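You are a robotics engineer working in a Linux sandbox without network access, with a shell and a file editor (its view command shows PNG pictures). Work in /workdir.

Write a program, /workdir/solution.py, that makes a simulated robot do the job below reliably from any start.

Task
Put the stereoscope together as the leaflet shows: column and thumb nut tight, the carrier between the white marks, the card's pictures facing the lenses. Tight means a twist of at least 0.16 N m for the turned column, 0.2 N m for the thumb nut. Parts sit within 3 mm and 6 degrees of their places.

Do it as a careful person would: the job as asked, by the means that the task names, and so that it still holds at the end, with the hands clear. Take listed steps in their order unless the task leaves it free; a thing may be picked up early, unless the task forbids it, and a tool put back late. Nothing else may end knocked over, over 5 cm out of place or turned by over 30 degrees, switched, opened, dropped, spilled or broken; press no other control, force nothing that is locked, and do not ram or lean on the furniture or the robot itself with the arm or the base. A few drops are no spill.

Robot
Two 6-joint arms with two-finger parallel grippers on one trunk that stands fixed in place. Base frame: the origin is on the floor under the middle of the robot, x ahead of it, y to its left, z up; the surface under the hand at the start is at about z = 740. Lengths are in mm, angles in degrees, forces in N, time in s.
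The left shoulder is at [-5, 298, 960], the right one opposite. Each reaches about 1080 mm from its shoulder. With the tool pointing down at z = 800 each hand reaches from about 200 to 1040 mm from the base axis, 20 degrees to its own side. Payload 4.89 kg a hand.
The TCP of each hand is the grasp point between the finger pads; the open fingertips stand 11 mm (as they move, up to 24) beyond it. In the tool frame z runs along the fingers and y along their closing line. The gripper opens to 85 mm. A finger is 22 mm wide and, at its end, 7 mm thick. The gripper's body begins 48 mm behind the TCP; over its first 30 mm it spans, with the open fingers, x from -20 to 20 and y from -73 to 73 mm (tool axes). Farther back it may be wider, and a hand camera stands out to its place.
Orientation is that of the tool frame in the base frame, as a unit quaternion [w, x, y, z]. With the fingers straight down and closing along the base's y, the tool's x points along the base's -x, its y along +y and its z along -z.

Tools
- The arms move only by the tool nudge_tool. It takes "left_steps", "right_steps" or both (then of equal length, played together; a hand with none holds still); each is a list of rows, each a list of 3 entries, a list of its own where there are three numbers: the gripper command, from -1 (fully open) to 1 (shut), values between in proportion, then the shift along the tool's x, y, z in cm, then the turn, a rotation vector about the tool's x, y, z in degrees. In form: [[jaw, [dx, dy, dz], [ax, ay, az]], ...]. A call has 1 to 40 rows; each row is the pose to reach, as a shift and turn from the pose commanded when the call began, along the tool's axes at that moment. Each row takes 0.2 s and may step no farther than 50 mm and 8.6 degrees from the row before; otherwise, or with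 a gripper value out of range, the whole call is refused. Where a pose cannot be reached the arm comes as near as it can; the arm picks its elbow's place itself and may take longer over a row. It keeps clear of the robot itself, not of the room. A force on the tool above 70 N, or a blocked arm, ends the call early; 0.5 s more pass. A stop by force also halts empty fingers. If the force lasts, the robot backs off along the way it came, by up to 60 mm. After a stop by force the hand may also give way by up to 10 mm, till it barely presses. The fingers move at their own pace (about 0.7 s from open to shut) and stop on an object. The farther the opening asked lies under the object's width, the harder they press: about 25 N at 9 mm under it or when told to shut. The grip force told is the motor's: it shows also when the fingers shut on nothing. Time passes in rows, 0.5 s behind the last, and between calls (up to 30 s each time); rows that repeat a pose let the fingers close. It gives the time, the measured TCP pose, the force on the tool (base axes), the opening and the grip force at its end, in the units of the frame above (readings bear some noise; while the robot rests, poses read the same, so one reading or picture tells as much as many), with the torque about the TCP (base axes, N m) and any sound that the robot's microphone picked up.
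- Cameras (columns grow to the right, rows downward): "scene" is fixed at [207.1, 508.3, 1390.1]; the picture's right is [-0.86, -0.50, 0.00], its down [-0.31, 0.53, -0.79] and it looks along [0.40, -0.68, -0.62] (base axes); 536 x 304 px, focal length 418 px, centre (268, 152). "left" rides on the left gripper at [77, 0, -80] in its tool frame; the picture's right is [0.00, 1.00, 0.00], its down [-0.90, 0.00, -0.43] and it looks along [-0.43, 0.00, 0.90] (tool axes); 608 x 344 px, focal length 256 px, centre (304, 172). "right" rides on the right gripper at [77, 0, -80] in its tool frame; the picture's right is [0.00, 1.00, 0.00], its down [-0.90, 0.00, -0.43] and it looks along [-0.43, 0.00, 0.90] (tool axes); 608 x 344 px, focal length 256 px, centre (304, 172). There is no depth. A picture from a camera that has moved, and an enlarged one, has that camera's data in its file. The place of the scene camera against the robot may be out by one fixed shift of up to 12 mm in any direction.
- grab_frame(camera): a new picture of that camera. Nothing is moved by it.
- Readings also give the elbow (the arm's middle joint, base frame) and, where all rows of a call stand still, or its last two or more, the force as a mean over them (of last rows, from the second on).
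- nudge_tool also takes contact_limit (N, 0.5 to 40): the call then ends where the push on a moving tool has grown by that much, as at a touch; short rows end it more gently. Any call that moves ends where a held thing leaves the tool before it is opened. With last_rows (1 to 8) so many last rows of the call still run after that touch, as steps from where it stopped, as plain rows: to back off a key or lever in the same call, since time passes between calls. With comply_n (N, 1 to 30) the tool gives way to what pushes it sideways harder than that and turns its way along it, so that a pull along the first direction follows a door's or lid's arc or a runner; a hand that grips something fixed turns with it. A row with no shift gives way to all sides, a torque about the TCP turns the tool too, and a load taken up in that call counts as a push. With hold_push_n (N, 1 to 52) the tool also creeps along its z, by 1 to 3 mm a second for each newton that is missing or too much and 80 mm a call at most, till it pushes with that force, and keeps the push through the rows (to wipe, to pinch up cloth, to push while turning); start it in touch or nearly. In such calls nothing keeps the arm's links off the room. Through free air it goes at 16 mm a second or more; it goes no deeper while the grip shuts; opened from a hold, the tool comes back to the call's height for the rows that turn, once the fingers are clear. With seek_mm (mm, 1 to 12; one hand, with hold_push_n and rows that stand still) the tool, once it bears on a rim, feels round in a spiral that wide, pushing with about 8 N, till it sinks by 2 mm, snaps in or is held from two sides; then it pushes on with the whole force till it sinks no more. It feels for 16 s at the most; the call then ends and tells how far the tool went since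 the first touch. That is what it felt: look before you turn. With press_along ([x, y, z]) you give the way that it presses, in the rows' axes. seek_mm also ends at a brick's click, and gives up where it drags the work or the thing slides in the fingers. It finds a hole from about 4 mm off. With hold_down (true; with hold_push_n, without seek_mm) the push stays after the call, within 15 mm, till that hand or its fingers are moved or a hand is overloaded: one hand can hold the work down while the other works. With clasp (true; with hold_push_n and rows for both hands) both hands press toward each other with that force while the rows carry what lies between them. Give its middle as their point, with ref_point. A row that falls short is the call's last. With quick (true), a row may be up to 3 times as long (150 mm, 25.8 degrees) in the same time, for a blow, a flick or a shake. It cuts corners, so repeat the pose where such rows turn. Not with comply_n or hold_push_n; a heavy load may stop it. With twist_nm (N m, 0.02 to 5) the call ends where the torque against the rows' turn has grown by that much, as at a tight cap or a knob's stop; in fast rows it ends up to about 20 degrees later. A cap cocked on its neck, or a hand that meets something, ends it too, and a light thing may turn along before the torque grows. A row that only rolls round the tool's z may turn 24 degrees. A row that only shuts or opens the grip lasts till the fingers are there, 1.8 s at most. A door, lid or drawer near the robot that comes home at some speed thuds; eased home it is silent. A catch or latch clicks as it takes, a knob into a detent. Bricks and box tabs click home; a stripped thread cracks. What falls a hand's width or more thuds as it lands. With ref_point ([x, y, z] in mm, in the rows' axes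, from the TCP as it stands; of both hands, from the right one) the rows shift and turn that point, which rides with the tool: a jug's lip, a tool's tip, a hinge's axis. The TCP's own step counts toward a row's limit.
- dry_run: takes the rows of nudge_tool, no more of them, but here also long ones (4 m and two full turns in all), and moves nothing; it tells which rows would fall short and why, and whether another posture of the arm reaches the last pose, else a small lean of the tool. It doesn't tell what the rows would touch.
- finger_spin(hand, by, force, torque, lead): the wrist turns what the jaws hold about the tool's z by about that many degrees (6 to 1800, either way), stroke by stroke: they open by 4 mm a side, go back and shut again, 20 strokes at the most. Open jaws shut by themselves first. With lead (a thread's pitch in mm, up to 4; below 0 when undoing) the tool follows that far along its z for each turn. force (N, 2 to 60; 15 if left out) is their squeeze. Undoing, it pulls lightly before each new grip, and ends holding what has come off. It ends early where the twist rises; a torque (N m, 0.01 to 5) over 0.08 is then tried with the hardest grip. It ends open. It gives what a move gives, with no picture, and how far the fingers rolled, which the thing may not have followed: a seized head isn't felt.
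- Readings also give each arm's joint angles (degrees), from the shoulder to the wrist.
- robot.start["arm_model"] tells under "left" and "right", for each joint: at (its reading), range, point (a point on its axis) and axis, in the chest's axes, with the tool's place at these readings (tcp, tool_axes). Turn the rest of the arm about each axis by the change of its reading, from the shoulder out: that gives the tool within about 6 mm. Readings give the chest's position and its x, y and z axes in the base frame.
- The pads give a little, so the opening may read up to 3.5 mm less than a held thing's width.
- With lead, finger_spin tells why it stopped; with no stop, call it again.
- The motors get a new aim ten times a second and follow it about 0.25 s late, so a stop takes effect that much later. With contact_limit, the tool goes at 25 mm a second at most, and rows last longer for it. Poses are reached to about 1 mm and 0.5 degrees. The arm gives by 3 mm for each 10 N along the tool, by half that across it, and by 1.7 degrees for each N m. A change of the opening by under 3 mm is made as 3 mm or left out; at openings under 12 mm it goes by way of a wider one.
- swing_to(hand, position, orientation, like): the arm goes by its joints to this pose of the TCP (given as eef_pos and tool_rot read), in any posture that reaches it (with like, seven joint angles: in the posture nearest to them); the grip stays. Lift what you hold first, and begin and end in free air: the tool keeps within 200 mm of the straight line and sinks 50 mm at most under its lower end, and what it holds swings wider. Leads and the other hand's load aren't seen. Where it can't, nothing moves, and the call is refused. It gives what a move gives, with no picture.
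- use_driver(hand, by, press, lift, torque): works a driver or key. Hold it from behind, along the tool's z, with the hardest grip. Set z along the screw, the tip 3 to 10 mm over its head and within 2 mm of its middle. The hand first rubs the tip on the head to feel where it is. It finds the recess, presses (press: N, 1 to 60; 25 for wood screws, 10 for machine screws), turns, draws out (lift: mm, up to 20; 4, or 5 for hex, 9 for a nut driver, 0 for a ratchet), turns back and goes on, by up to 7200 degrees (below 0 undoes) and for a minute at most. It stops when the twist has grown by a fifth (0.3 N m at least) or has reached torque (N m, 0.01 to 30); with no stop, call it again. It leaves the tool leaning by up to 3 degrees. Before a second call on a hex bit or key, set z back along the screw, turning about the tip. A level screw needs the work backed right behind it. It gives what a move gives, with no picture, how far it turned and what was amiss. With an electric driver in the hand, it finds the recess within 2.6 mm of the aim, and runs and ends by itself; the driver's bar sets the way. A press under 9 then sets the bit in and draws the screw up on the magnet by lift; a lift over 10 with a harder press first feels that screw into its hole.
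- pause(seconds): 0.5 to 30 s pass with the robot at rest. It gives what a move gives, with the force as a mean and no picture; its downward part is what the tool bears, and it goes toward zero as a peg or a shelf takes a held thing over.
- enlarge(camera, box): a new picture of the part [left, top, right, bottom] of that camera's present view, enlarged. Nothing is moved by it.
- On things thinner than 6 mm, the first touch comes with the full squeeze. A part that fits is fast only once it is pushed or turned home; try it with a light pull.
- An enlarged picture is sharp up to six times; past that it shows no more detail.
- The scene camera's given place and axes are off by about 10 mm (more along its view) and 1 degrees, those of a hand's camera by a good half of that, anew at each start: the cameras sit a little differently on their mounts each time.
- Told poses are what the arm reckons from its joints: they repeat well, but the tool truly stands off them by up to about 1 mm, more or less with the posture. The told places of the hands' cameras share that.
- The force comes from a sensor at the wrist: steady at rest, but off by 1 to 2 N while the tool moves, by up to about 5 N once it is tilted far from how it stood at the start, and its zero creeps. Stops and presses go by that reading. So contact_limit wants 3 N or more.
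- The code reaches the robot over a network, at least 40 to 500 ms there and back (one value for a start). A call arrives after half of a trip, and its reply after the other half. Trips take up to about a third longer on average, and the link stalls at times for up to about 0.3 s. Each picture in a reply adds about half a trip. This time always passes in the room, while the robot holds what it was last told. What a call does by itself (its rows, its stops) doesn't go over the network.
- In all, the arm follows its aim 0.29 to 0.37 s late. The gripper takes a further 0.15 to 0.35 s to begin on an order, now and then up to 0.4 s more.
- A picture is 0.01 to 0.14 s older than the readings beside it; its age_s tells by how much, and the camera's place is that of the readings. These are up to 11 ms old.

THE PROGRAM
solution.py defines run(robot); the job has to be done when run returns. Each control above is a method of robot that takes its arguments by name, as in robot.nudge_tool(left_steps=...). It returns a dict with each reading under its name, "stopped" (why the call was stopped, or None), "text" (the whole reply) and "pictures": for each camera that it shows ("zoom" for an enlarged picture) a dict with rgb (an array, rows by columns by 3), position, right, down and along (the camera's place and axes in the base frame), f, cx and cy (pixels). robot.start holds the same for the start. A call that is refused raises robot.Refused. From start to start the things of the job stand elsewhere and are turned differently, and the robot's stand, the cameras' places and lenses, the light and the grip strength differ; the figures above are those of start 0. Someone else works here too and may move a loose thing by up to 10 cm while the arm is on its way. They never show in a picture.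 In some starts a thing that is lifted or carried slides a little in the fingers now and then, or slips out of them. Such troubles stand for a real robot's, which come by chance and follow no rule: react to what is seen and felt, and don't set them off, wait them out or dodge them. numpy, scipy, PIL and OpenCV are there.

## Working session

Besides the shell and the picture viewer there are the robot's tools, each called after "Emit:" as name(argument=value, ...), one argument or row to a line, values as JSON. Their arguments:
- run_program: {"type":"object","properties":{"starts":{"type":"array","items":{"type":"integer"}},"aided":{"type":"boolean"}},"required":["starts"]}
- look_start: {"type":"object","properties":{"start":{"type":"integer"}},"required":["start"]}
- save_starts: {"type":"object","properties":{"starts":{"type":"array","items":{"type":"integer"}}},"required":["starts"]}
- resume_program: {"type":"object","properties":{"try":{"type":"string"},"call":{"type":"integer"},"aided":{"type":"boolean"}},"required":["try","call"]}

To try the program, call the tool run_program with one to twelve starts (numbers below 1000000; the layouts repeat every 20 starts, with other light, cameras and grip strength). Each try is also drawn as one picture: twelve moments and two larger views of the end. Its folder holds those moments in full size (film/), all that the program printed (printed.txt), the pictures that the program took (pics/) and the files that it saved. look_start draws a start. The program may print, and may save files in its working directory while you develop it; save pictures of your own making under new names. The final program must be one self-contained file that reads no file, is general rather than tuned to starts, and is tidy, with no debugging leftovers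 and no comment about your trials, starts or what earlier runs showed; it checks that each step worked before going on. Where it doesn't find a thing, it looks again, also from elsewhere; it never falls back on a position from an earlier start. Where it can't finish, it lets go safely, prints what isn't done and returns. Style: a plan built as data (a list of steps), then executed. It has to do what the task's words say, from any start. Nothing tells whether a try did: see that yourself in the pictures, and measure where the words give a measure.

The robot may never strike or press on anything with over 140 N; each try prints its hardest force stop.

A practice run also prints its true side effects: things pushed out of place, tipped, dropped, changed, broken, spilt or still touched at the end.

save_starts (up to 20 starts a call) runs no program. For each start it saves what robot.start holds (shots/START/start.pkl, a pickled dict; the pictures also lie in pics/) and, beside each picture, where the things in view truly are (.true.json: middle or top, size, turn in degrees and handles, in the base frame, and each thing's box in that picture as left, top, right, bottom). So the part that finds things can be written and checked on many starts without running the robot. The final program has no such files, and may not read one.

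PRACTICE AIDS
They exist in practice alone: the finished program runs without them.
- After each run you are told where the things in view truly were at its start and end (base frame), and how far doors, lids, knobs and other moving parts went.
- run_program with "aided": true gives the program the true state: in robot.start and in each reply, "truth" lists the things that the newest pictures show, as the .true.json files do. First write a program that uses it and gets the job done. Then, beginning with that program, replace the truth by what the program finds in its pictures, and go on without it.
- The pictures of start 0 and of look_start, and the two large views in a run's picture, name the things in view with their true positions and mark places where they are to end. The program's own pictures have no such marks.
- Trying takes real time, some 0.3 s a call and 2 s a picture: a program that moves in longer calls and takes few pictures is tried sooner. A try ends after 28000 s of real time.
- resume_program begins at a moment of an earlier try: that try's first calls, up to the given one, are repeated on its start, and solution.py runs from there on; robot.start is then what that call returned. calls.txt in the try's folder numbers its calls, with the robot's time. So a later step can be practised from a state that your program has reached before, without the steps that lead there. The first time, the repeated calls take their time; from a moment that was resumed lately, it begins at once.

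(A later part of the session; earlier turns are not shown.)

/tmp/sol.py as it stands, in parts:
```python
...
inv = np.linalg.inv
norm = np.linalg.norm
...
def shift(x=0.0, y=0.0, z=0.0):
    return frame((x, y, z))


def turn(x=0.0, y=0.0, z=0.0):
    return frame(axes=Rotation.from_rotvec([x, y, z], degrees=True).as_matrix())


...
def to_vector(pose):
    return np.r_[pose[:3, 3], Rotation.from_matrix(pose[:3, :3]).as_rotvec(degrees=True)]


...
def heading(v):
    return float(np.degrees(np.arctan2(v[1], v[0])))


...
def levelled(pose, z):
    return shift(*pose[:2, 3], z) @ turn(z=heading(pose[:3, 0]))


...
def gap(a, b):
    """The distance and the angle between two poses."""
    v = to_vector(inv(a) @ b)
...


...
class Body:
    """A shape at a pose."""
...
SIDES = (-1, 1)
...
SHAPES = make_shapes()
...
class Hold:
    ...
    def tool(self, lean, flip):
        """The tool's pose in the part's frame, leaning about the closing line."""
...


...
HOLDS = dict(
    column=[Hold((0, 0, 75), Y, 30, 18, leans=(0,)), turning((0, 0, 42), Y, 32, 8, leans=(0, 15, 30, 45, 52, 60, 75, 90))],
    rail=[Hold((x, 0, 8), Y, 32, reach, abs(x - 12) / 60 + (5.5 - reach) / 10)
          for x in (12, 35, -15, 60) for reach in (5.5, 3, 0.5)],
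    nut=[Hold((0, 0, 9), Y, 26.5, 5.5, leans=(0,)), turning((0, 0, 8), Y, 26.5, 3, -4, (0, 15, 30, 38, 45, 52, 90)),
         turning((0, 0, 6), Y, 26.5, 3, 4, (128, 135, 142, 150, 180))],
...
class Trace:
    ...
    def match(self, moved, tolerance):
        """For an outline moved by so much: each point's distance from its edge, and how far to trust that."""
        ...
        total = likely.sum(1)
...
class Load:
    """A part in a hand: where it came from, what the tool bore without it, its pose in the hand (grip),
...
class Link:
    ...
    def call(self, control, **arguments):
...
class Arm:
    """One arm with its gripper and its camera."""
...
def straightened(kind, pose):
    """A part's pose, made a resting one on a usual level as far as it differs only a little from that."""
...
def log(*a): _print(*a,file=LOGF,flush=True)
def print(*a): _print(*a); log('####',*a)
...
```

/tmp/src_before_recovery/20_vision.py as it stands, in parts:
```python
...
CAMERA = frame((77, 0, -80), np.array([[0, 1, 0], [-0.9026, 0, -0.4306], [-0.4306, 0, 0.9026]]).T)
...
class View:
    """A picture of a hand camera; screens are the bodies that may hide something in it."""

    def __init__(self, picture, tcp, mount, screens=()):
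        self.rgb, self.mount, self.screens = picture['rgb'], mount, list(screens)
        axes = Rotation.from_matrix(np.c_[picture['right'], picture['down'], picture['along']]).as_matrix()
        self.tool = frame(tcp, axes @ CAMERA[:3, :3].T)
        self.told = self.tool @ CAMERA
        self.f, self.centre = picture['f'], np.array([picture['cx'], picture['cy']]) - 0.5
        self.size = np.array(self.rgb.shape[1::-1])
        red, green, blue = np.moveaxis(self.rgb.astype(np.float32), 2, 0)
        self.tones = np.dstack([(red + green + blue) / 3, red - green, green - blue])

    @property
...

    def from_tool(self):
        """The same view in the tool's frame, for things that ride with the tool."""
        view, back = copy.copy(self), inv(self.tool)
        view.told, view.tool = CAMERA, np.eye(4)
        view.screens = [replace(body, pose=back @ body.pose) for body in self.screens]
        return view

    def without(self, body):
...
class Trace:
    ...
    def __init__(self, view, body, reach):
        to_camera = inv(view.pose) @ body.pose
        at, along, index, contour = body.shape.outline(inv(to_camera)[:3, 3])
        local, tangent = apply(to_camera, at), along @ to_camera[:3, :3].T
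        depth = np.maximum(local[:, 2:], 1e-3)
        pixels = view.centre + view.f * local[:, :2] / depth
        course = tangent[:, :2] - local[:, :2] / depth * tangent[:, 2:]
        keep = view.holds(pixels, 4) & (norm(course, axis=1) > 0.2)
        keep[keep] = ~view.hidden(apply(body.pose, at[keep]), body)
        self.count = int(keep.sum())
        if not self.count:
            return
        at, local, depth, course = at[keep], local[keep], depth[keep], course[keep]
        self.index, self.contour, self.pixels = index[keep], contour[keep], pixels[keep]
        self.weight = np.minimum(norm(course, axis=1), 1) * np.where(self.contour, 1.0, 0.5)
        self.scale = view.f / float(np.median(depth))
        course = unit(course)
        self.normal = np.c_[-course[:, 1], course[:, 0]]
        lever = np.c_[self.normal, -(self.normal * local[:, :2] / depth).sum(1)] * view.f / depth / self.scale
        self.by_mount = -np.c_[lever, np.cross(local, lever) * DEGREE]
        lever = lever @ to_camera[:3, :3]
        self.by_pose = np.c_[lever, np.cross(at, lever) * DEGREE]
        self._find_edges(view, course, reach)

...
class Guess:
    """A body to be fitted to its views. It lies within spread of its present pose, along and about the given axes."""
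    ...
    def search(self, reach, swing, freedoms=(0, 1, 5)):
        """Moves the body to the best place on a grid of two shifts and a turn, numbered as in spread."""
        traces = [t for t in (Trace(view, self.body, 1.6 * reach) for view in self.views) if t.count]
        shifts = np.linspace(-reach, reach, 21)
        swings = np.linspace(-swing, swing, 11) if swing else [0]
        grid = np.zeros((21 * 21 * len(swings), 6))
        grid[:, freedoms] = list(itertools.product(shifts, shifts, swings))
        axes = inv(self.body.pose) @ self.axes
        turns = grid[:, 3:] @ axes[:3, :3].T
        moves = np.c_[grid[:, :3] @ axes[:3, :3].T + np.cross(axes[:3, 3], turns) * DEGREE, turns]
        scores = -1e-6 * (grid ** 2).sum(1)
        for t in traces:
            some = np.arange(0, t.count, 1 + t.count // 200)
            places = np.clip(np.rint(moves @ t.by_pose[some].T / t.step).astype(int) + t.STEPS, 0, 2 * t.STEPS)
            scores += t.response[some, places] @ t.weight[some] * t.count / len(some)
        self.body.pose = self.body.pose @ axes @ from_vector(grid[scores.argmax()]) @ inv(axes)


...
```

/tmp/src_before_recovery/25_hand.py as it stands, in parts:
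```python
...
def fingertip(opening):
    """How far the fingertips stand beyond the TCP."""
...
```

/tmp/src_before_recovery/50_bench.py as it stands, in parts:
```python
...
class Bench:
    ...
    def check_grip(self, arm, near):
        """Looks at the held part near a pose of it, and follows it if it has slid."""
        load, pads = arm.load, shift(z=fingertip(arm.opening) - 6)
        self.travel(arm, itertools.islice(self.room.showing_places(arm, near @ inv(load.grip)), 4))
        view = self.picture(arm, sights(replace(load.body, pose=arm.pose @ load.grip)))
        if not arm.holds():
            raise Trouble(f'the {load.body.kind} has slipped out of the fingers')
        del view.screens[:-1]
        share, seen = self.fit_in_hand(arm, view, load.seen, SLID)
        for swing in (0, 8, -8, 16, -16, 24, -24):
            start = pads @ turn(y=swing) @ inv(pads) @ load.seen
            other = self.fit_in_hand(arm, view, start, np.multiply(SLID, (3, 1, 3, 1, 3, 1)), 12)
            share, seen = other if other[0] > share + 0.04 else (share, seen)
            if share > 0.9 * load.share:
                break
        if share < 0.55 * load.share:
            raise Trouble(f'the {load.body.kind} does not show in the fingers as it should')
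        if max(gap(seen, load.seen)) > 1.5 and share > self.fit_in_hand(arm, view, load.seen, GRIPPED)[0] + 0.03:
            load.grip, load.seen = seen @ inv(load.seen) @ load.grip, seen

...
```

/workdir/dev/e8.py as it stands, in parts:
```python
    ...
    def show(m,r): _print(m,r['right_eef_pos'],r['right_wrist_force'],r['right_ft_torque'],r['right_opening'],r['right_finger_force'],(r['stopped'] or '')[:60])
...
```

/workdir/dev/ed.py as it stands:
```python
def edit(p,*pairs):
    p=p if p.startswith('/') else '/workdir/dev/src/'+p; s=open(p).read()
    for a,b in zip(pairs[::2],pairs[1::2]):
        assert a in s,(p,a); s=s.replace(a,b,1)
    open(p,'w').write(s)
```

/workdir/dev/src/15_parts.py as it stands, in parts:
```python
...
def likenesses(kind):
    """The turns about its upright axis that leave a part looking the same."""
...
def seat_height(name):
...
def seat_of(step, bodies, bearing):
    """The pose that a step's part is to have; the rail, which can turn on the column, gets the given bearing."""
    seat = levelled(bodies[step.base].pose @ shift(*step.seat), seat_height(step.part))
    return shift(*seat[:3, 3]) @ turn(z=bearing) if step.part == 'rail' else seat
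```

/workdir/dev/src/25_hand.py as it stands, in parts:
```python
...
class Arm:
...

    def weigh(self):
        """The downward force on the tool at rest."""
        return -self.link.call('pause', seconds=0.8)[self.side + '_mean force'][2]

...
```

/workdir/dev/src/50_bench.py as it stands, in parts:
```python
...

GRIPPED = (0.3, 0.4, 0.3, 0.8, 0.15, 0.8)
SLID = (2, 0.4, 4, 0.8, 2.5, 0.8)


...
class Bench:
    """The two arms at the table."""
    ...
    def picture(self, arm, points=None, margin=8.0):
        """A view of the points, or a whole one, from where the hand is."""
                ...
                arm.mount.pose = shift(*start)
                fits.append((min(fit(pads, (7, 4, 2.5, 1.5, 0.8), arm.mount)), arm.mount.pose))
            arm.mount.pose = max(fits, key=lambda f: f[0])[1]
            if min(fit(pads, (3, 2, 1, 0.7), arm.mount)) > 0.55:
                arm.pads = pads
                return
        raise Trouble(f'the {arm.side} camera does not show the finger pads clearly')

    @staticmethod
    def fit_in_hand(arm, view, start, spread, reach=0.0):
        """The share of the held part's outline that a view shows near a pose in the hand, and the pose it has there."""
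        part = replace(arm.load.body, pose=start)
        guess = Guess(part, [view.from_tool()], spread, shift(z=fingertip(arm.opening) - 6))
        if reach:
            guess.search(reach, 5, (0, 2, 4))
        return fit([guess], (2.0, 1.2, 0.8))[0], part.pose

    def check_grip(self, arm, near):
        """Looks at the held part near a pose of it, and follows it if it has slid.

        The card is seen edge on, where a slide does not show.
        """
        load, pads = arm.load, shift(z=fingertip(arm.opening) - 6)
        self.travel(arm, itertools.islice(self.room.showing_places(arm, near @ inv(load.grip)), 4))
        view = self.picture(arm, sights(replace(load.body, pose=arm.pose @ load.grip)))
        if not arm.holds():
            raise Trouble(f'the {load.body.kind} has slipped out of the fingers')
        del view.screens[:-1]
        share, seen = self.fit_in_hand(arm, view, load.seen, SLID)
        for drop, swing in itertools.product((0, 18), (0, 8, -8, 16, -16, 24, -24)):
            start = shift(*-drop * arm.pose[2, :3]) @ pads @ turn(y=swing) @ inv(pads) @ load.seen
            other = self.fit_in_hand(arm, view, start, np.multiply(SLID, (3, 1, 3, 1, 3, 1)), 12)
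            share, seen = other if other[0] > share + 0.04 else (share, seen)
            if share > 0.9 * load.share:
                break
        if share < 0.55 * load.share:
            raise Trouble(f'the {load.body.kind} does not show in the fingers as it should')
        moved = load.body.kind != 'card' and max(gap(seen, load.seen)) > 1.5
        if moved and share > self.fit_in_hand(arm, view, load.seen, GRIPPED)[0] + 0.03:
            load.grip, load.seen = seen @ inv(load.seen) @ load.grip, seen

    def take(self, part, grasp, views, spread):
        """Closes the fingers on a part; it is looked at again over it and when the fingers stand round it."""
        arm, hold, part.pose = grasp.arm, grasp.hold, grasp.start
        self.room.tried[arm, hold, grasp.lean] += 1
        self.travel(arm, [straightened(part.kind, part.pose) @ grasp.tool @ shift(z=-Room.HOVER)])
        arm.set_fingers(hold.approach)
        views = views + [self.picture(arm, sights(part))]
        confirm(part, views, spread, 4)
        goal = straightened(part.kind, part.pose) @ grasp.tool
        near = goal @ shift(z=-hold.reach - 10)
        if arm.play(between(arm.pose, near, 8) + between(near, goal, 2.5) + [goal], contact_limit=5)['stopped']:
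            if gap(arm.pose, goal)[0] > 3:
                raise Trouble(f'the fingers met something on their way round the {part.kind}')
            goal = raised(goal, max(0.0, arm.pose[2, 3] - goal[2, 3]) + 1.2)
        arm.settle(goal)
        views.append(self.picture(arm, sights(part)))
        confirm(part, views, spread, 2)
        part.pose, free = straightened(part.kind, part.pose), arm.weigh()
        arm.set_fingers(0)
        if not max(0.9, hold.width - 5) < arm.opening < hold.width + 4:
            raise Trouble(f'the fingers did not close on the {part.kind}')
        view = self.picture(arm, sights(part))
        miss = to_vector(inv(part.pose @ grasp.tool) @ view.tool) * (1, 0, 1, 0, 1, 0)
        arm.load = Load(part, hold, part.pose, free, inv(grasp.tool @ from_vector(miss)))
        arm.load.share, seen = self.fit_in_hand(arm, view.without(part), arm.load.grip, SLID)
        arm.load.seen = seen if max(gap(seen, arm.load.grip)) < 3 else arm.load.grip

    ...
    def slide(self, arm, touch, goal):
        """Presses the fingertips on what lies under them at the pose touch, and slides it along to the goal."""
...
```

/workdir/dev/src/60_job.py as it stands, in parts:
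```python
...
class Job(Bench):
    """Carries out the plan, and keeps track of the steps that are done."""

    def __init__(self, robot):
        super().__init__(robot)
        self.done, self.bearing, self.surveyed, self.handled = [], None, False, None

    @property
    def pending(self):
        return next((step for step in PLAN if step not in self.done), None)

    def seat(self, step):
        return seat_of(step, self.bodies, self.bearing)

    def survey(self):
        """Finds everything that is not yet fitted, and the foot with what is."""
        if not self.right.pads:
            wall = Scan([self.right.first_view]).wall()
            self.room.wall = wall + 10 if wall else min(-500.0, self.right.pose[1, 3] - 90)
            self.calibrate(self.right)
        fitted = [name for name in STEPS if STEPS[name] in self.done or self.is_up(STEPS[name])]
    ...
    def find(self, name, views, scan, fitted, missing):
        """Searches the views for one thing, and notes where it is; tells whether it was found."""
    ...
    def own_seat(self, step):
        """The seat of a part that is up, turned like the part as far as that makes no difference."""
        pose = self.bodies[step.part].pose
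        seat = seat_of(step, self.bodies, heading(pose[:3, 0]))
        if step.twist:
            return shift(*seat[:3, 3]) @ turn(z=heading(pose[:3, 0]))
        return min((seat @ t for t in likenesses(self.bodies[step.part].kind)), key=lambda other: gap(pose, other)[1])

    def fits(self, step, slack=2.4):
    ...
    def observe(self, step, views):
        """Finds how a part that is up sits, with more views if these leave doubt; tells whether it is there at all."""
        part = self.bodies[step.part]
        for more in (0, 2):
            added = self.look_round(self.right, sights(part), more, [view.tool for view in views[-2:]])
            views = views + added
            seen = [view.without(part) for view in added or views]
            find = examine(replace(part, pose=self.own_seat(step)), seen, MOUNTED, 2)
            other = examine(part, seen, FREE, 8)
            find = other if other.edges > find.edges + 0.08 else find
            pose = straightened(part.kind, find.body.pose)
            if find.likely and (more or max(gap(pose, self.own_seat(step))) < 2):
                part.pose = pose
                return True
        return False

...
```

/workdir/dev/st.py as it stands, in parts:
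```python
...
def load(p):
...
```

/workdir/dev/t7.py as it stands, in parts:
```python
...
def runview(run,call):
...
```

```bash
cd /workdir; cat > /tmp/p6.py <<'EOF'
exec(open('/workdir/dev/ed.py').read())
edit('20_vision.py',
'''        """Moves the body to the best place on a grid of two shifts and a turn, numbered as in spread."""
''','''        """Moves the body to the best place on a grid of shifts and one turn, numbered as in spread."""
''',
'''        grid = np.zeros((21 * 21 * len(swings), 6))
        grid[:, freedoms] = list(itertools.product(shifts, shifts, swings))
''','''        combinations = list(itertools.product(*[shifts] * (len(freedoms) - 1), swings))
        grid = np.zeros((len(combinations), 6))
        grid[:, freedoms] = combinations
''')
edit('50_bench.py',
'''GRIPPED = (0.3, 0.4, 0.3, 0.8, 0.15, 0.8)
SLID = (2, 0.4, 4, 0.8, 2.5, 0.8)
''','''GRIPPED = (1.5, 0.4, 1.5, 0.8, 1.5, 0.8)
UNMOVED = (0.15, 0.4, 0.15, 0.8, 0.15, 0.8)
SLID = (0.15, 0.4, 8, 0.8, 4, 0.8)
''',
'''    @staticmethod
    def fit_in_hand(arm, view, start, spread, reach=0.0):
        """The share of the held part's outline that a view shows near a pose in the hand, and the pose it has there."""
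        part = replace(arm.load.body, pose=start)
        guess = Guess(part, [view.from_tool()], spread, shift(z=fingertip(arm.opening) - 6))
        if reach:
            guess.search(reach, 5, (0, 2, 4))
''','''    @staticmethod
    def fit_in_hand(arm, view, start, spread, reach=0.0):
        """The share of the held part's outline that a view shows near a pose in the hand, and the pose it has there."""
        part = replace(arm.load.body, pose=start)
        guess = Guess(part, [view.from_tool()], spread, arm.pinch)
        if reach:
            guess.search(reach, 5, (2, 4))
''',
'''        load, pads = arm.load, shift(z=fingertip(arm.opening) - 6)
''','''        load = arm.load
''',
'''            start = shift(*-drop * arm.pose[2, :3]) @ pads @ turn(y=swing) @ inv(pads) @ load.seen
            other = self.fit_in_hand(arm, view, start, np.multiply(SLID, (3, 1, 3, 1, 3, 1)), 12)
''','''            start = arm.pinch @ shift(z=drop) @ turn(y=swing) @ inv(arm.pinch) @ load.seen
            other = self.fit_in_hand(arm, view, start, SLID, 10)
''',
'''max(gap(seen, load.seen)) > 1.5
        if moved and share > self.fit_in_hand(arm, view, load.seen, GRIPPED)[0] + 0.03:''',
'''max(gap(seen, load.seen)) > 1.3
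        if moved and share > self.fit_in_hand(arm, view, load.seen, UNMOVED)[0] + 0.03:''',
'view.without(part), arm.load.grip, SLID)','view.without(part), arm.load.grip, GRIPPED)')
edit('25_hand.py',
'''    def weigh(self):''','''    @property
    def pinch(self):
        """In the tool frame: the middle of the pads, with z pointing the way that a held thing would slide."""
        return shift(z=fingertip(self.opening) - 6) @ turn(y=heading(-self.pose[2, [2, 0]]))

    def weigh(self):''')
edit('60_job.py',
'''        """The seat of a part that is up, turned like the part as far as that makes no difference."""
        pose = self.bodies[step.part].pose
        seat = seat_of(step, self.bodies, heading(pose[:3, 0]))
        if step.twist:
            return shift(*seat[:3, 3]) @ turn(z=heading(pose[:3, 0]))
        return min((seat @ t for t in likenesses(self.bodies[step.part].kind)), key=lambda other: gap(pose, other)[1])
''','''        """The seat of a part that is up; what can turn about the column's axis keeps its heading."""
        return seat_of(step, self.bodies, heading(self.bodies[step.part].pose[:3, 0]))
''',
'''            pose = straightened(part.kind, find.body.pose)
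            if find.likely and (more or max(gap(pose, self.own_seat(step))) < 2):
''','''            seat, pose = self.own_seat(step), straightened(part.kind, find.body.pose)
            pose = min((pose @ t for t in likenesses(part.kind)), key=lambda likeness: gap(likeness, seat)[1])
            if find.likely and (more or max(gap(pose, seat)) < 2):
''',
'''        return seat_of(step, self.bodies, self.bearing)
''','''        return seat_of(step, self.bodies, self.bearing)
''',
'''        self.done, self.bearing, self.surveyed, self.handled = [], None, False, None''',
'''        self.done, self.bearing, self.surveyed, self.handled = [], 0.0, False, None''')
edit('15_parts.py',
'''    """The pose that a step's part is to have; the rail, which can turn on the column, gets the given bearing."""
    seat = levelled(bodies[step.base].pose @ shift(*step.seat), seat_height(step.part))
    return shift(*seat[:3, 3]) @ turn(z=bearing) if step.part == 'rail' else seat
''','''    """The pose that a step's part is to have; what can turn about the column's axis gets the given bearing."""
    seat = levelled(bodies[step.base].pose @ shift(*step.seat), seat_height(step.part))
    return shift(*seat[:3, 3]) @ turn(z=bearing) if step.base in ('foot', 'column') else seat
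''')
EOF
python3 /tmp/p6.py; cat dev/t7.py; sed -n '/def observe/,/def measure/p' dev/src/60_job.py
```

```text
exec(open('/workdir/dev/tools.py').read())
import re
def runview(run,call):
    T=pickle.load(open(f'/workdir/runs/{run}/tcps.pkl','rb')); side,tool,op,mp,tab=T[call]; m=Mount(); m.pose,m.table=mp,tab
    f=sorted((f for f in glob.glob(f'/workdir/runs/{run}/pics/*.png') if '/000_' not in f),key=lambda f:int(f.rsplit('/',1)[1].split('_')[0]))[list(T).index(call)]
    v=View(loadpic(f[:-4]),tool[:3,3],m); v.screens=[Body(finger_shape(round(op)),v.tool)]; return v
def flip(b): return replace(b,pose=b.pose@shift(*b.shape.middle)@turn(x=180)@shift(*-b.shape.middle))
if __name__=='__main__':
  for run in ('023_start41','024_start42','025_start42','027_start47','028_start41'):
    try:
        st=pickle.load(open(glob.glob(f'/workdir/runs/{run}/state_*_nut.pkl')[0],'rb')); c0=st['count'][1]
    except IndexError: continue
    T=pickle.load(open(f'/workdir/runs/{run}/tcps.pkl','rb')); b=Body(SHAPES['nut'],st['bodies']['nut'][1],'nut')
    for c in [c for c in T if c>c0][2:6]:
        v=runview(run,c); out=[]
        for q in (replace(b),flip(b)):
            e=locate(q,[v],STANDING,8); out.append((round(e,2),round(colour_share(q,[v]),2)))
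        print(run,c,out)
  for s in SURVEYS[:10]:
    V,d=survey(s); b=truths(s).get('nut')
    if b: print(s,[round(locate(q,V,STANDING,5),2) for q in (replace(b),flip(b))])
    def observe(self, step, views):
        """Finds how a part that is up sits, with more views if these leave doubt; tells whether it is there at all."""
        part = self.bodies[step.part]
        for more in (0, 2):
            added = self.look_round(self.right, sights(part), more, [view.tool for view in views[-2:]])
            views = views + added
            seen = [view.without(part) for view in added or views]
            find = examine(replace(part, pose=self.own_seat(step)), seen, MOUNTED, 2)
            other = examine(part, seen, FREE, 8)
            find = other if other.edges > find.edges + 0.08 else find
            seat, pose = self.own_seat(step), straightened(part.kind, find.body.pose)
            pose = min((pose @ t for t in likenesses(part.kind)), key=lambda likeness: gap(likeness, seat)[1])
            if find.likely and (more or max(gap(pose, seat)) < 2):
                part.pose = pose
                return True
        return False

    def measure(self, name, views, reach=6.0):
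```

```bash
cd /workdir; cat > /tmp/p7.py <<'EOF'
exec(open('/workdir/dev/ed.py').read())
edit('60_job.py',
'''            seat, pose = self.own_seat(step), straightened(part.kind, find.body.pose)
''','''            pose = straightened(part.kind, find.body.pose)
            seat = seat_of(step, self.bodies, heading(pose[:3, 0]))
''')
edit('50_bench.py',
'''        del view.screens[:-1]
        share, seen''','''        del view.screens[:-1]
        self.follow_slide(arm, view)

    def follow_slide(self, arm, view):
        """Finds how far the held part has slid down or swung. The card is seen edge on, where this does not show."""
        load = arm.load
        share, seen''',
'''        """Looks at the held part near a pose of it, and follows it if it has slid.

        The card is seen edge on, where a slide does not show.
        """
''','''        """Looks at the held part near a pose of it, and follows it if it has slid."""
''')
EOF
python3 /tmp/p7.py; cat > dev/t8.py <<'EOF'
# replay in-hand checks
src=open('/workdir/dev/t7.py').read().split("if __name__")[0]; exec(src)
exec(''.join(open(f).read() for f in sorted(glob.glob('/workdir/dev/src/[45]*.py'))))
import sys
class A:
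    pinch=Arm.pinch
for run in sys.argv[1:]:
    L=open(f'/workdir/runs/{run}/log.txt').read().split('\n'); T=pickle.load(open(f'/workdir/runs/{run}/tcps.pkl','rb')); last=0; take=None
    for l in L:
        m=re.match(r'\s+call(\d+)',l)
        if m: last=int(m[1])
        m=re.match(r'\s+take: (\w+) (\(.*?\)) reach (\S+) lean (\S+)',l)
        if m: take=(eval(m[2]),float(m[3]),float(m[4]),last+1)
        m=re.match(r'\s+grip#\d+ (\w+)',l)
        if m and take:
            kind=m[1]; hold=[h for h in HOLDS[kind] if h.point==take[0] and h.reach==take[1]][0]
            v0,v1=runview(run,take[3]),runview(run,last+1); a=A(); a.opening=T[last+1][2]; a.pose=v0.tool
            a.load=Load(Body(SHAPES[kind],np.eye(4),kind),hold,None,0,None)
            c=[(Bench.fit_in_hand(a,v0,g,GRIPPED),g) for g in [inv(hold.tool(s*take[2],f)) for s in SIDES for f in SIDES] if (v0.tool@g)[2,2]>.95 or not hold.fitting]
            (sh,seen),g=max(c,key=lambda r:r[0][0]); seen=seen if max(gap(seen,g))<3 else g; a.pose=v1.tool; out=[]
            for d,sw in((0,0),(2,0),(4,0),(10,0),(22,0),(1,4),(2,12)):
                M=inv(a.pinch@shift(z=d)@turn(y=sw)@inv(a.pinch)); a.load.share,a.load.seen,a.load.grip=sh,M@seen,M@g
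                try: Bench.follow_slide(Bench,a,v1); e=to_vector(inv(g)@a.load.grip); out.append(f'{norm(e[:2]):.1f}/{e[2]:.1f}/{norm(e[3:]):.0f}')
                except Trouble: out.append('T')
            print(run[4:],f'{kind:8}{sh:.2f}',*[f'{o:14}' for o in out]); take=None
EOF
time python3 dev/t8.py 032_start59 032_start45 032_start46 031_start52
```

```text
start59 column  0.70 0.0/-0.0/0     0.2/-0.1/0     0.2/-0.1/0     0.1/-0.1/0     0.2/-0.1/0     0.2/-0.1/0     0.2/-0.1/0    
start59 rail    0.77 0.0/-0.0/0     0.1/-0.6/1     0.1/-0.6/1     0.0/-0.3/0     0.1/-0.6/1     0.1/-0.6/0     0.3/-0.4/0    
start59 nut     0.87 0.0/0.0/0      0.1/-0.1/1     0.1/-0.1/1     0.0/0.0/1      0.1/-0.1/1     0.2/-0.1/1     0.4/-0.1/3    
start59 hood    0.76 0.0/-0.0/0     0.1/-0.0/0     0.0/-0.0/0     1.0/1.0/2      0.1/0.2/0      0.1/0.0/0      0.3/0.1/0     
start59 hood    0.73 0.0/0.0/0      0.6/0.2/1      0.5/0.2/1      0.4/0.1/1      0.5/0.2/1      0.7/0.3/1      2.9/2.3/4     
start59 board   0.66 0.0/0.0/0      0.5/0.2/0      0.5/0.2/0      0.5/0.3/0      0.5/0.5/1      4.8/1.2/4      7.8/3.6/6     
start59 lens    0.75 1.7/-1.3/2     1.7/-1.3/2     1.7/-1.3/2     1.7/-1.5/2     0.0/22.0/0     1.4/-1.4/2     1.4/-1.4/2    
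start59 lens    0.75 0.0/0.0/0      0.0/2.0/0      0.2/1.1/0      0.7/0.1/1      0.1/22.0/0     4.2/1.2/4      8.6/2.3/8     
start59 fin     0.74 0.0/0.0/0      0.6/-1.2/1     0.6/-1.2/1     0.5/-1.0/1     0.6/-1.2/1     0.7/-1.2/1     6.0/-0.0/9    
start59 carrier 0.75 0.4/-4.4/1     0.3/-4.4/1     0.3/-4.3/1     0.2/-4.2/1     0.3/-4.3/1     1.4/-1.0/4     1.6/-0.5/5    
start59 card    0.70 0.0/0.0/0      0.0/2.0/0      0.0/4.0/0      0.1/10.0/0     0.1/22.0/0     5.1/1.2/4      15.0/3.6/12   
start45 column  0.72 0.0/0.0/0      0.2/-0.0/0     0.2/-0.0/0     0.2/0.0/0      0.2/-0.0/0     0.3/-0.0/0     0.3/-0.0/0    
start45 rail    0.72 0.0/-0.0/0     0.1/-1.2/1     0.1/-1.1/1     0.1/-1.1/1     0.2/-1.0/1     0.2/-1.1/1     0.3/-0.9/1    
start45 nut     0.86 0.0/-0.0/0     0.0/-0.2/0     0.4/0.2/4      0.0/-0.2/0     0.0/-0.2/0     0.1/-0.2/0     0.2/-0.2/1    
start45 hood    0.70 0.0/0.0/0      0.3/0.0/0      0.3/0.1/0      0.2/0.1/0      0.3/0.1/0      0.2/0.1/0      0.1/0.3/0     
start45 board   0.73 0.0/0.0/0      0.0/-0.1/0     0.0/-0.0/0     0.0/-0.0/0     0.0/-0.0/0     0.0/-0.1/0     0.0/-0.1/0    
start45 lens    0.73 0.0/-0.0/0     0.3/-0.1/0     0.2/-0.1/0     0.2/-0.0/0     0.1/22.0/0     0.4/-0.2/0     0.3/-0.2/0    
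start45 lens    0.65 0.0/0.0/0      1.0/-0.4/1     1.0/-0.4/1     0.9/-0.3/1     0.0/22.0/0     1.1/-0.4/1     9.6/3.2/9     
start45 fin     0.79 0.4/-1.4/1     0.4/-1.3/1     0.8/-2.6/1     0.4/-1.1/1     2.5/4.6/8      0.5/-1.4/1     0.5/-1.4/1    
start45 carrier 0.76 0.5/-3.4/2     0.5/-3.4/2     0.4/-3.4/1     0.3/-3.2/1     0.3/1.6/3      4.2/-3.2/1     4.2/-3.2/1    
start45 card    0.78 0.0/-0.0/0     0.0/2.0/0      0.0/4.0/0      0.0/10.0/0     0.1/22.0/0     5.1/1.1/4      15.0/3.4/12   
start46 column  0.78 0.0/-0.0/0     0.1/-0.0/0     0.1/-0.0/0     0.1/-0.0/0     0.1/-0.0/0     0.1/-0.0/0     0.1/-0.0/0    
start46 rail    0.81 0.0/0.0/0      0.1/-0.2/0     0.1/-0.2/0     0.1/-0.2/0     0.1/-0.1/0     0.1/-0.1/0     0.1/0.2/1     
start46 nut     0.85 0.0/-0.0/0     0.1/0.1/1      0.3/0.4/3      0.0/0.2/1      0.1/0.2/1      0.2/0.1/1      0.3/0.2/2     
start46 hood    0.74 0.0/-0.0/0     0.3/0.2/0      0.3/0.2/0      0.2/0.2/0      0.3/0.2/0      0.4/0.2/1      0.4/0.2/1     
start46 board   0.87 0.0/-0.0/0     0.0/-0.0/0     0.0/-0.0/0     0.1/0.0/0      0.0/-0.0/0     0.1/-0.0/0     0.2/-0.1/0    
start46 board   0.80 0.0/0.0/0      0.1/-0.0/0     0.1/-0.0/0     0.3/0.6/0      0.1/-0.0/0     0.1/-0.0/0     0.1/-0.0/0    
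start46 lens    0.78 0.0/0.0/0      0.2/-0.1/0     0.2/-0.0/0     0.2/0.0/0      4.2/16.1/7     0.3/-0.2/0     10.2/4.6/10   
start46 lens    0.75 0.0/0.0/0      0.5/0.2/1      0.5/0.2/1      0.5/0.1/1      0.3/22.0/0     0.3/0.1/0      12.4/3.5/12   
start46 fin     0.85 0.0/0.0/0      0.4/0.6/1      0.1/-0.0/0     0.4/0.6/1      0.4/0.6/1      0.2/-0.1/0     1.4/-2.2/2    
start46 carrier 0.87 0.0/0.0/0      0.3/-0.9/1     0.3/-0.9/1     0.3/-0.8/0     0.3/-0.9/1     0.4/-0.5/1     0.3/-0.7/1    
start46 card    0.71 0.0/-0.0/0     0.0/2.0/0      0.0/4.0/0      0.0/10.0/0     0.1/22.0/0     5.2/-1.0/4     15.7/-2.8/12  
start52 column  0.73 0.0/-0.0/0     0.9/0.0/1      0.9/0.0/1      0.8/-0.0/1     0.9/0.0/1      0.4/0.0/1      2.7/0.2/4     
start52 column  0.85 0.0/0.0/0      0.1/0.2/0      0.1/0.2/0      0.1/0.2/0      0.1/0.2/0      0.1/0.2/0      0.1/0.2/0     
start52 rail    0.83 0.0/0.0/0      0.0/-0.4/0     0.0/-0.4/0     0.0/-0.4/0     0.0/-0.3/0     0.0/-0.4/0     0.2/-0.6/0    
start52 nut     0.85 0.0/0.0/0      0.0/0.0/0      0.0/0.0/0      0.0/0.1/0      0.0/0.0/0      0.1/0.0/1      0.2/0.1/1     
start52 hood    0.67 0.0/0.0/0      0.2/0.2/0      0.2/0.2/0      0.5/0.7/1      0.1/0.3/0      0.2/0.2/0      0.3/0.0/0     
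start52 board   0.85 0.0/0.0/0      0.1/-0.0/0     0.1/0.0/0      0.1/0.0/0      0.9/1.2/1      0.1/-0.0/0     0.1/-0.0/0    
start52 lens    0.77 0.0/0.0/0      0.6/-0.2/1     0.5/-0.2/1     0.5/-0.1/1     6.2/7.8/9      0.9/-0.4/1     6.6/-8.4/6    
start52 lens    0.74 0.0/0.0/0      0.6/-0.2/1     0.5/-0.2/1     0.5/-0.2/1     0.0/22.0/0     1.1/-0.5/1     12.4/3.5/12   
start52 fin     0.91 0.0/-0.0/0     0.2/-0.2/0     0.2/-0.2/0     0.2/-0.1/0     0.2/-0.2/0     0.2/-0.2/0     7.0/1.2/11    
start52 carrier 0.87 0.0/0.0/0      0.0/-0.2/0     0.0/-0.2/0     0.0/-0.2/0     0.2/1.2/3      0.1/-0.2/0     0.1/-0.2/0    
start52 card    0.83 0.0/-0.0/0     0.0/2.0/0      0.0/4.0/0      0.1/10.0/0     0.1/22.0/0     5.1/1.1/4      15.0/3.4/12   
real	1m0.270s
user	1m0.088s
sys	0m0.342s
```

```bash
cd /workdir; cp -r dev/src /tmp/src_b2; cat > /tmp/p8.py <<'EOF'
exec(open('/workdir/dev/ed.py').read())
edit('20_vision.py',
'''        self.rgb, self.mount, self.screens = picture['rgb'], mount, list(screens)
''','''        self.rgb, self.mount, self.screens = picture['rgb'], mount, list(screens)
        self.emphasis = np.ones(2)
''',
'''    """A picture of a hand camera; screens are the bodies that may hide something in it."""
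''','''    """A picture of a hand camera; screens are the bodies that may hide something in it.

    Emphasis tells how much the edges count that run down the picture, and those that run across it.
    """
''',
'''    def from_tool(self):
        """The same view in the tool's frame, for things that ride with the tool."""
        view, back = copy.copy(self), inv(self.tool)
        view.told, view.tool = CAMERA, np.eye(4)
''','''    def from_tool(self, emphasis=(1, 1)):
        """The same view in the tool's frame, for things that ride with the tool."""
        view, back = copy.copy(self), inv(self.tool)
        view.told, view.tool, view.emphasis = CAMERA, np.eye(4), np.array(emphasis)
''',
'''        self.normal = np.c_[-course[:, 1], course[:, 0]]
''','''        self.normal = np.c_[-course[:, 1], course[:, 0]]
        self.weight *= self.normal ** 2 @ view.emphasis
''')
edit('50_bench.py',
'''        guess = Guess(part, [view.from_tool()], spread, arm.pinch)''','''        guess = Guess(part, [view.from_tool((0.1, 3))], spread, arm.pinch)''',
'UNMOVED)[0] + 0.03','UNMOVED)[0] + 0.12')
EOF
python3 /tmp/p8.py; time python3 dev/t8.py 032_start59 032_start45 032_start46 031_start52 027_start47
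```

```text
start59 column  0.67 0.0/-0.0/0     0.1/-0.1/0     0.1/-0.1/0     0.1/-0.1/0     0.1/-0.1/0     0.1/-0.1/0     0.1/-0.1/0    
start59 rail    0.69 0.0/-0.0/0     0.0/2.0/0      0.0/0.3/0      0.0/0.2/0      0.0/0.3/0      0.1/0.1/0      0.1/0.1/0     
start59 nut     0.87 0.0/0.0/0      0.1/-0.1/1     0.1/-0.1/0     0.0/-0.0/0     0.1/-0.1/0     0.2/-0.1/1     0.2/-0.1/1    
start59 hood    0.64 0.0/-0.0/0     0.0/2.0/0      0.0/0.1/0      0.1/0.3/0      0.1/22.0/0     2.7/1.1/4      0.5/0.3/1     
start59 hood    0.60 0.0/0.0/0      0.0/2.0/0      0.0/4.0/0      0.0/1.0/0      1.5/22.1/5     2.7/1.1/4      7.9/2.8/12    
start59 board   0.73 0.0/0.0/0      0.4/0.3/0      0.4/0.3/0      0.4/0.4/0      0.4/0.3/0      0.4/0.3/0      0.4/0.3/0     
start59 lens    0.76 0.0/0.0/0      0.4/-0.2/0     0.4/-0.2/0     0.4/-0.1/0     0.4/-0.2/0     0.4/-0.2/0     0.4/-0.2/0    
start59 lens    0.49 0.0/0.0/0      1.2/-0.0/1     1.2/0.0/1      1.1/0.1/1      10.3/16.7/15   1.2/-0.0/1     1.2/-0.0/1    
start59 fin     0.74 0.0/0.0/0      0.0/-0.0/0     0.0/-0.0/0     0.0/-0.0/0     0.0/-0.0/0     0.1/-0.1/0     0.1/-0.1/0    
start59 carrier 0.62 0.0/0.0/0      0.8/-0.5/2     0.7/-0.3/2     1.1/-1.3/2     0.7/-0.3/2     1.1/-0.6/3     1.0/-0.5/3    
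start59 card    0.43 0.0/0.0/0      0.0/2.0/0      0.0/4.0/0      0.1/10.0/0     0.1/22.0/0     5.1/1.2/4      15.0/3.6/12   
start45 column  0.74 0.0/0.0/0      0.2/0.1/0      0.2/0.1/0      0.2/0.1/0      0.2/0.1/0      0.2/0.1/0      0.2/0.1/0     
start45 rail    0.65 0.0/-0.0/0     0.0/2.0/0      0.0/-0.2/1     0.0/-0.1/0     0.0/-0.2/0     0.1/-0.2/1     0.1/-0.2/1    
start45 nut     0.86 0.0/-0.0/0     0.1/-0.2/0     0.0/-0.2/0     0.0/-0.2/0     0.0/-0.2/0     0.1/-0.2/0     0.1/-0.2/1    
start45 hood    0.61 T              T              T              T              T              T              T             
start45 board   0.65 0.0/0.0/0      0.1/0.0/0      0.1/0.0/0      0.1/0.1/0      0.1/-0.0/0     0.1/-0.0/0     0.1/-0.0/0    
start45 lens    0.75 0.0/-0.0/0     0.7/-0.2/1     0.7/-0.1/1     0.6/-0.0/1     0.7/-0.1/1     0.7/-0.2/1     0.7/-0.2/1    
start45 lens    0.48 0.0/0.0/0      1.2/-0.4/1     1.1/-0.3/1     1.1/-0.3/1     16.5/12.8/24   1.2/-0.4/1     9.1/-8.3/9    
start45 fin     0.80 0.0/-0.0/0     0.1/-0.2/0     0.1/-0.2/0     0.1/-0.1/0     0.1/-0.2/0     0.1/-0.2/0     0.1/-0.2/0    
start45 carrier 0.66 0.0/0.0/0      0.1/-0.5/0     0.1/-0.4/0     2.8/12.7/15    0.3/14.2/9     0.7/-0.4/2     4.2/9.3/13    
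start45 card    0.48 0.0/-0.0/0     0.0/2.0/0      0.0/4.0/0      0.0/10.0/0     0.1/22.0/0     5.1/1.1/4      15.0/3.4/12   
start46 column  0.74 0.0/-0.0/0     0.1/-0.1/0     0.1/-0.0/0     0.1/-0.0/0     0.1/-0.0/0     0.1/-0.1/0     0.1/-0.0/0    
start46 rail    0.78 0.0/0.0/0      0.0/0.4/0      0.0/0.4/0      0.0/0.5/0      0.0/0.4/0      0.0/0.5/0      0.0/0.5/0     
start46 nut     0.85 0.0/-0.0/0     0.1/0.1/1      0.1/0.1/1      0.0/0.2/1      0.1/0.1/1      0.2/0.1/1      0.2/0.1/1     
start46 hood    0.60 T              T              T              T              0.0/22.0/0     T              T             
start46 board   0.85 0.0/-0.0/0     0.1/-0.0/0     0.1/-0.0/0     0.1/-0.0/0     0.1/-0.0/0     0.1/-0.0/0     0.2/-0.1/0    
start46 board   0.73 0.0/0.0/0      0.1/-0.0/0     0.1/-0.0/0     0.0/0.0/0      0.1/-0.0/0     0.1/-0.0/0     0.1/-0.0/0    
start46 lens    0.52 0.0/0.0/0      0.2/-0.1/0     0.2/-0.1/0     0.2/-0.1/0     11.8/13.4/17   0.2/-0.1/0     0.2/-0.1/0    
start46 lens    0.53 0.0/0.0/0      0.4/0.1/0      0.4/0.1/0      0.4/0.1/0      0.4/0.1/0      0.4/0.1/0      0.4/0.1/0     
start46 fin     0.83 0.0/0.0/0      0.4/0.7/1      0.4/0.6/1      0.4/0.6/1      0.4/0.6/1      0.4/0.6/1      0.4/0.6/1     
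start46 carrier 0.80 0.0/0.0/0      0.0/0.0/0      0.0/0.0/0      0.0/0.0/0      0.0/0.0/0      0.0/0.0/0      0.0/0.0/0     
start46 card    0.53 0.0/-0.0/0     0.0/2.0/0      0.0/4.0/0      0.0/10.0/0     0.1/22.0/0     5.0/3.2/4      14.4/9.6/12   
start52 column  0.64 0.0/-0.0/0     0.2/0.1/0      0.1/0.1/0      0.1/0.1/0      0.1/0.1/0      0.5/0.1/1      0.5/0.1/1     
start52 column  0.81 0.0/0.0/0      0.1/0.2/0      0.1/0.2/0      0.1/0.2/0      0.1/0.2/0      0.1/0.2/0      0.1/0.2/0     
start52 rail    0.87 0.0/0.0/0      0.0/-0.3/0     0.0/-0.3/0     0.0/-0.3/0     0.0/-0.3/0     0.1/-0.3/0     0.1/-0.3/0    
start52 nut     0.88 0.0/0.0/0      0.1/0.0/0      0.0/0.0/0      0.0/0.0/0      0.0/0.0/0      0.6/1.0/4      0.2/-0.0/1    
start52 hood    0.55 0.0/0.0/0      0.2/0.1/0      0.2/0.1/0      0.1/0.1/0      0.0/22.0/0     2.7/1.1/4      7.7/-0.6/12   
start52 board   0.87 0.0/0.0/0      0.1/0.0/0      0.1/0.0/0      0.1/0.0/0      0.1/0.0/0      0.1/0.0/0      0.1/0.0/0     
start52 lens    0.50 0.0/0.0/0      1.1/-0.3/1     1.1/-0.3/1     1.1/-0.3/1     8.2/10.3/12    1.2/-0.4/1     1.2/-0.4/1    
start52 lens    0.52 0.0/0.0/0      0.8/-0.2/1     0.7/-0.2/1     0.7/-0.2/1     0.8/-0.2/1     1.1/-0.4/1     6.9/-5.5/7    
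start52 fin     0.88 0.0/-0.0/0     0.0/-0.1/0     0.0/-0.1/0     0.0/-0.1/0     0.0/-0.1/0     0.0/-0.1/0     0.6/-1.3/1    
start52 carrier 0.77 0.0/0.0/0      0.0/-0.1/0     0.0/-0.1/0     0.0/-0.1/0     0.0/-0.1/0     0.0/-0.1/0     0.1/-0.1/0    
start52 card    0.55 0.0/-0.0/0     0.0/2.0/0      0.0/4.0/0      0.1/10.0/0     0.1/22.0/0     5.1/1.1/4      15.0/3.4/12   
start47 column  0.72 0.0/0.0/0      0.1/0.1/0      0.1/0.1/0      0.1/0.1/0      0.1/0.1/0      0.9/-0.0/1     0.9/-0.0/1    
start47 column  0.72 0.0/0.0/0      0.1/-0.2/0     0.1/-0.2/0     0.1/-0.2/0     0.1/-0.2/0     0.1/-0.2/0     0.1/-0.2/0    
start47 rail    0.87 0.0/0.0/0      0.1/-0.9/1     0.1/-0.8/1     0.0/-0.7/1     0.1/-0.8/1     0.1/-1.2/1     0.1/-1.1/1    
start47 nut     0.88 0.0/0.0/0      0.1/-0.0/1     0.1/0.0/1      0.0/0.1/1      0.1/0.0/1      0.2/-0.1/1     0.3/-0.1/2    
start47 hood    0.44 0.0/0.0/0      0.4/-0.0/0     0.3/-0.0/0     0.2/0.1/0      1.0/29.5/2     0.4/-0.1/0     10.6/8.7/12   
start47 board   0.73 0.0/0.0/0      0.4/-0.1/0     0.4/-0.1/0     0.4/-0.1/0     0.4/-0.1/0     0.4/-0.1/0     0.4/-0.1/0    
start47 lens    0.73 0.0/0.0/0      0.8/0.1/1      0.8/0.2/1      0.7/0.3/1      0.8/0.2/1      0.8/0.1/1      0.8/0.1/1     
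start47 lens    0.54 0.0/0.0/0      0.5/0.2/0      0.4/0.2/0      0.4/0.1/0      16.5/12.9/24   0.4/0.2/0      0.4/0.2/0     
start47 fin     0.85 0.0/-0.0/0     0.1/-0.0/0     0.1/-0.0/0     0.1/-0.0/0     0.1/-0.0/0     0.1/-0.0/0     0.7/-1.3/1    
start47 carrier 0.67 0.0/-0.0/0     0.1/-0.1/0     0.1/-0.1/0     0.0/10.0/0     0.1/-0.1/0     0.8/-0.4/2     1.1/-0.4/3    
start47 card    0.52 0.0/-0.0/0     0.0/2.0/0      0.0/4.0/0      0.0/10.0/0     0.1/22.0/0     5.1/1.2/4      15.0/3.7/12   
real	1m27.355s
user	1m27.338s
sys	0m0.372s
```

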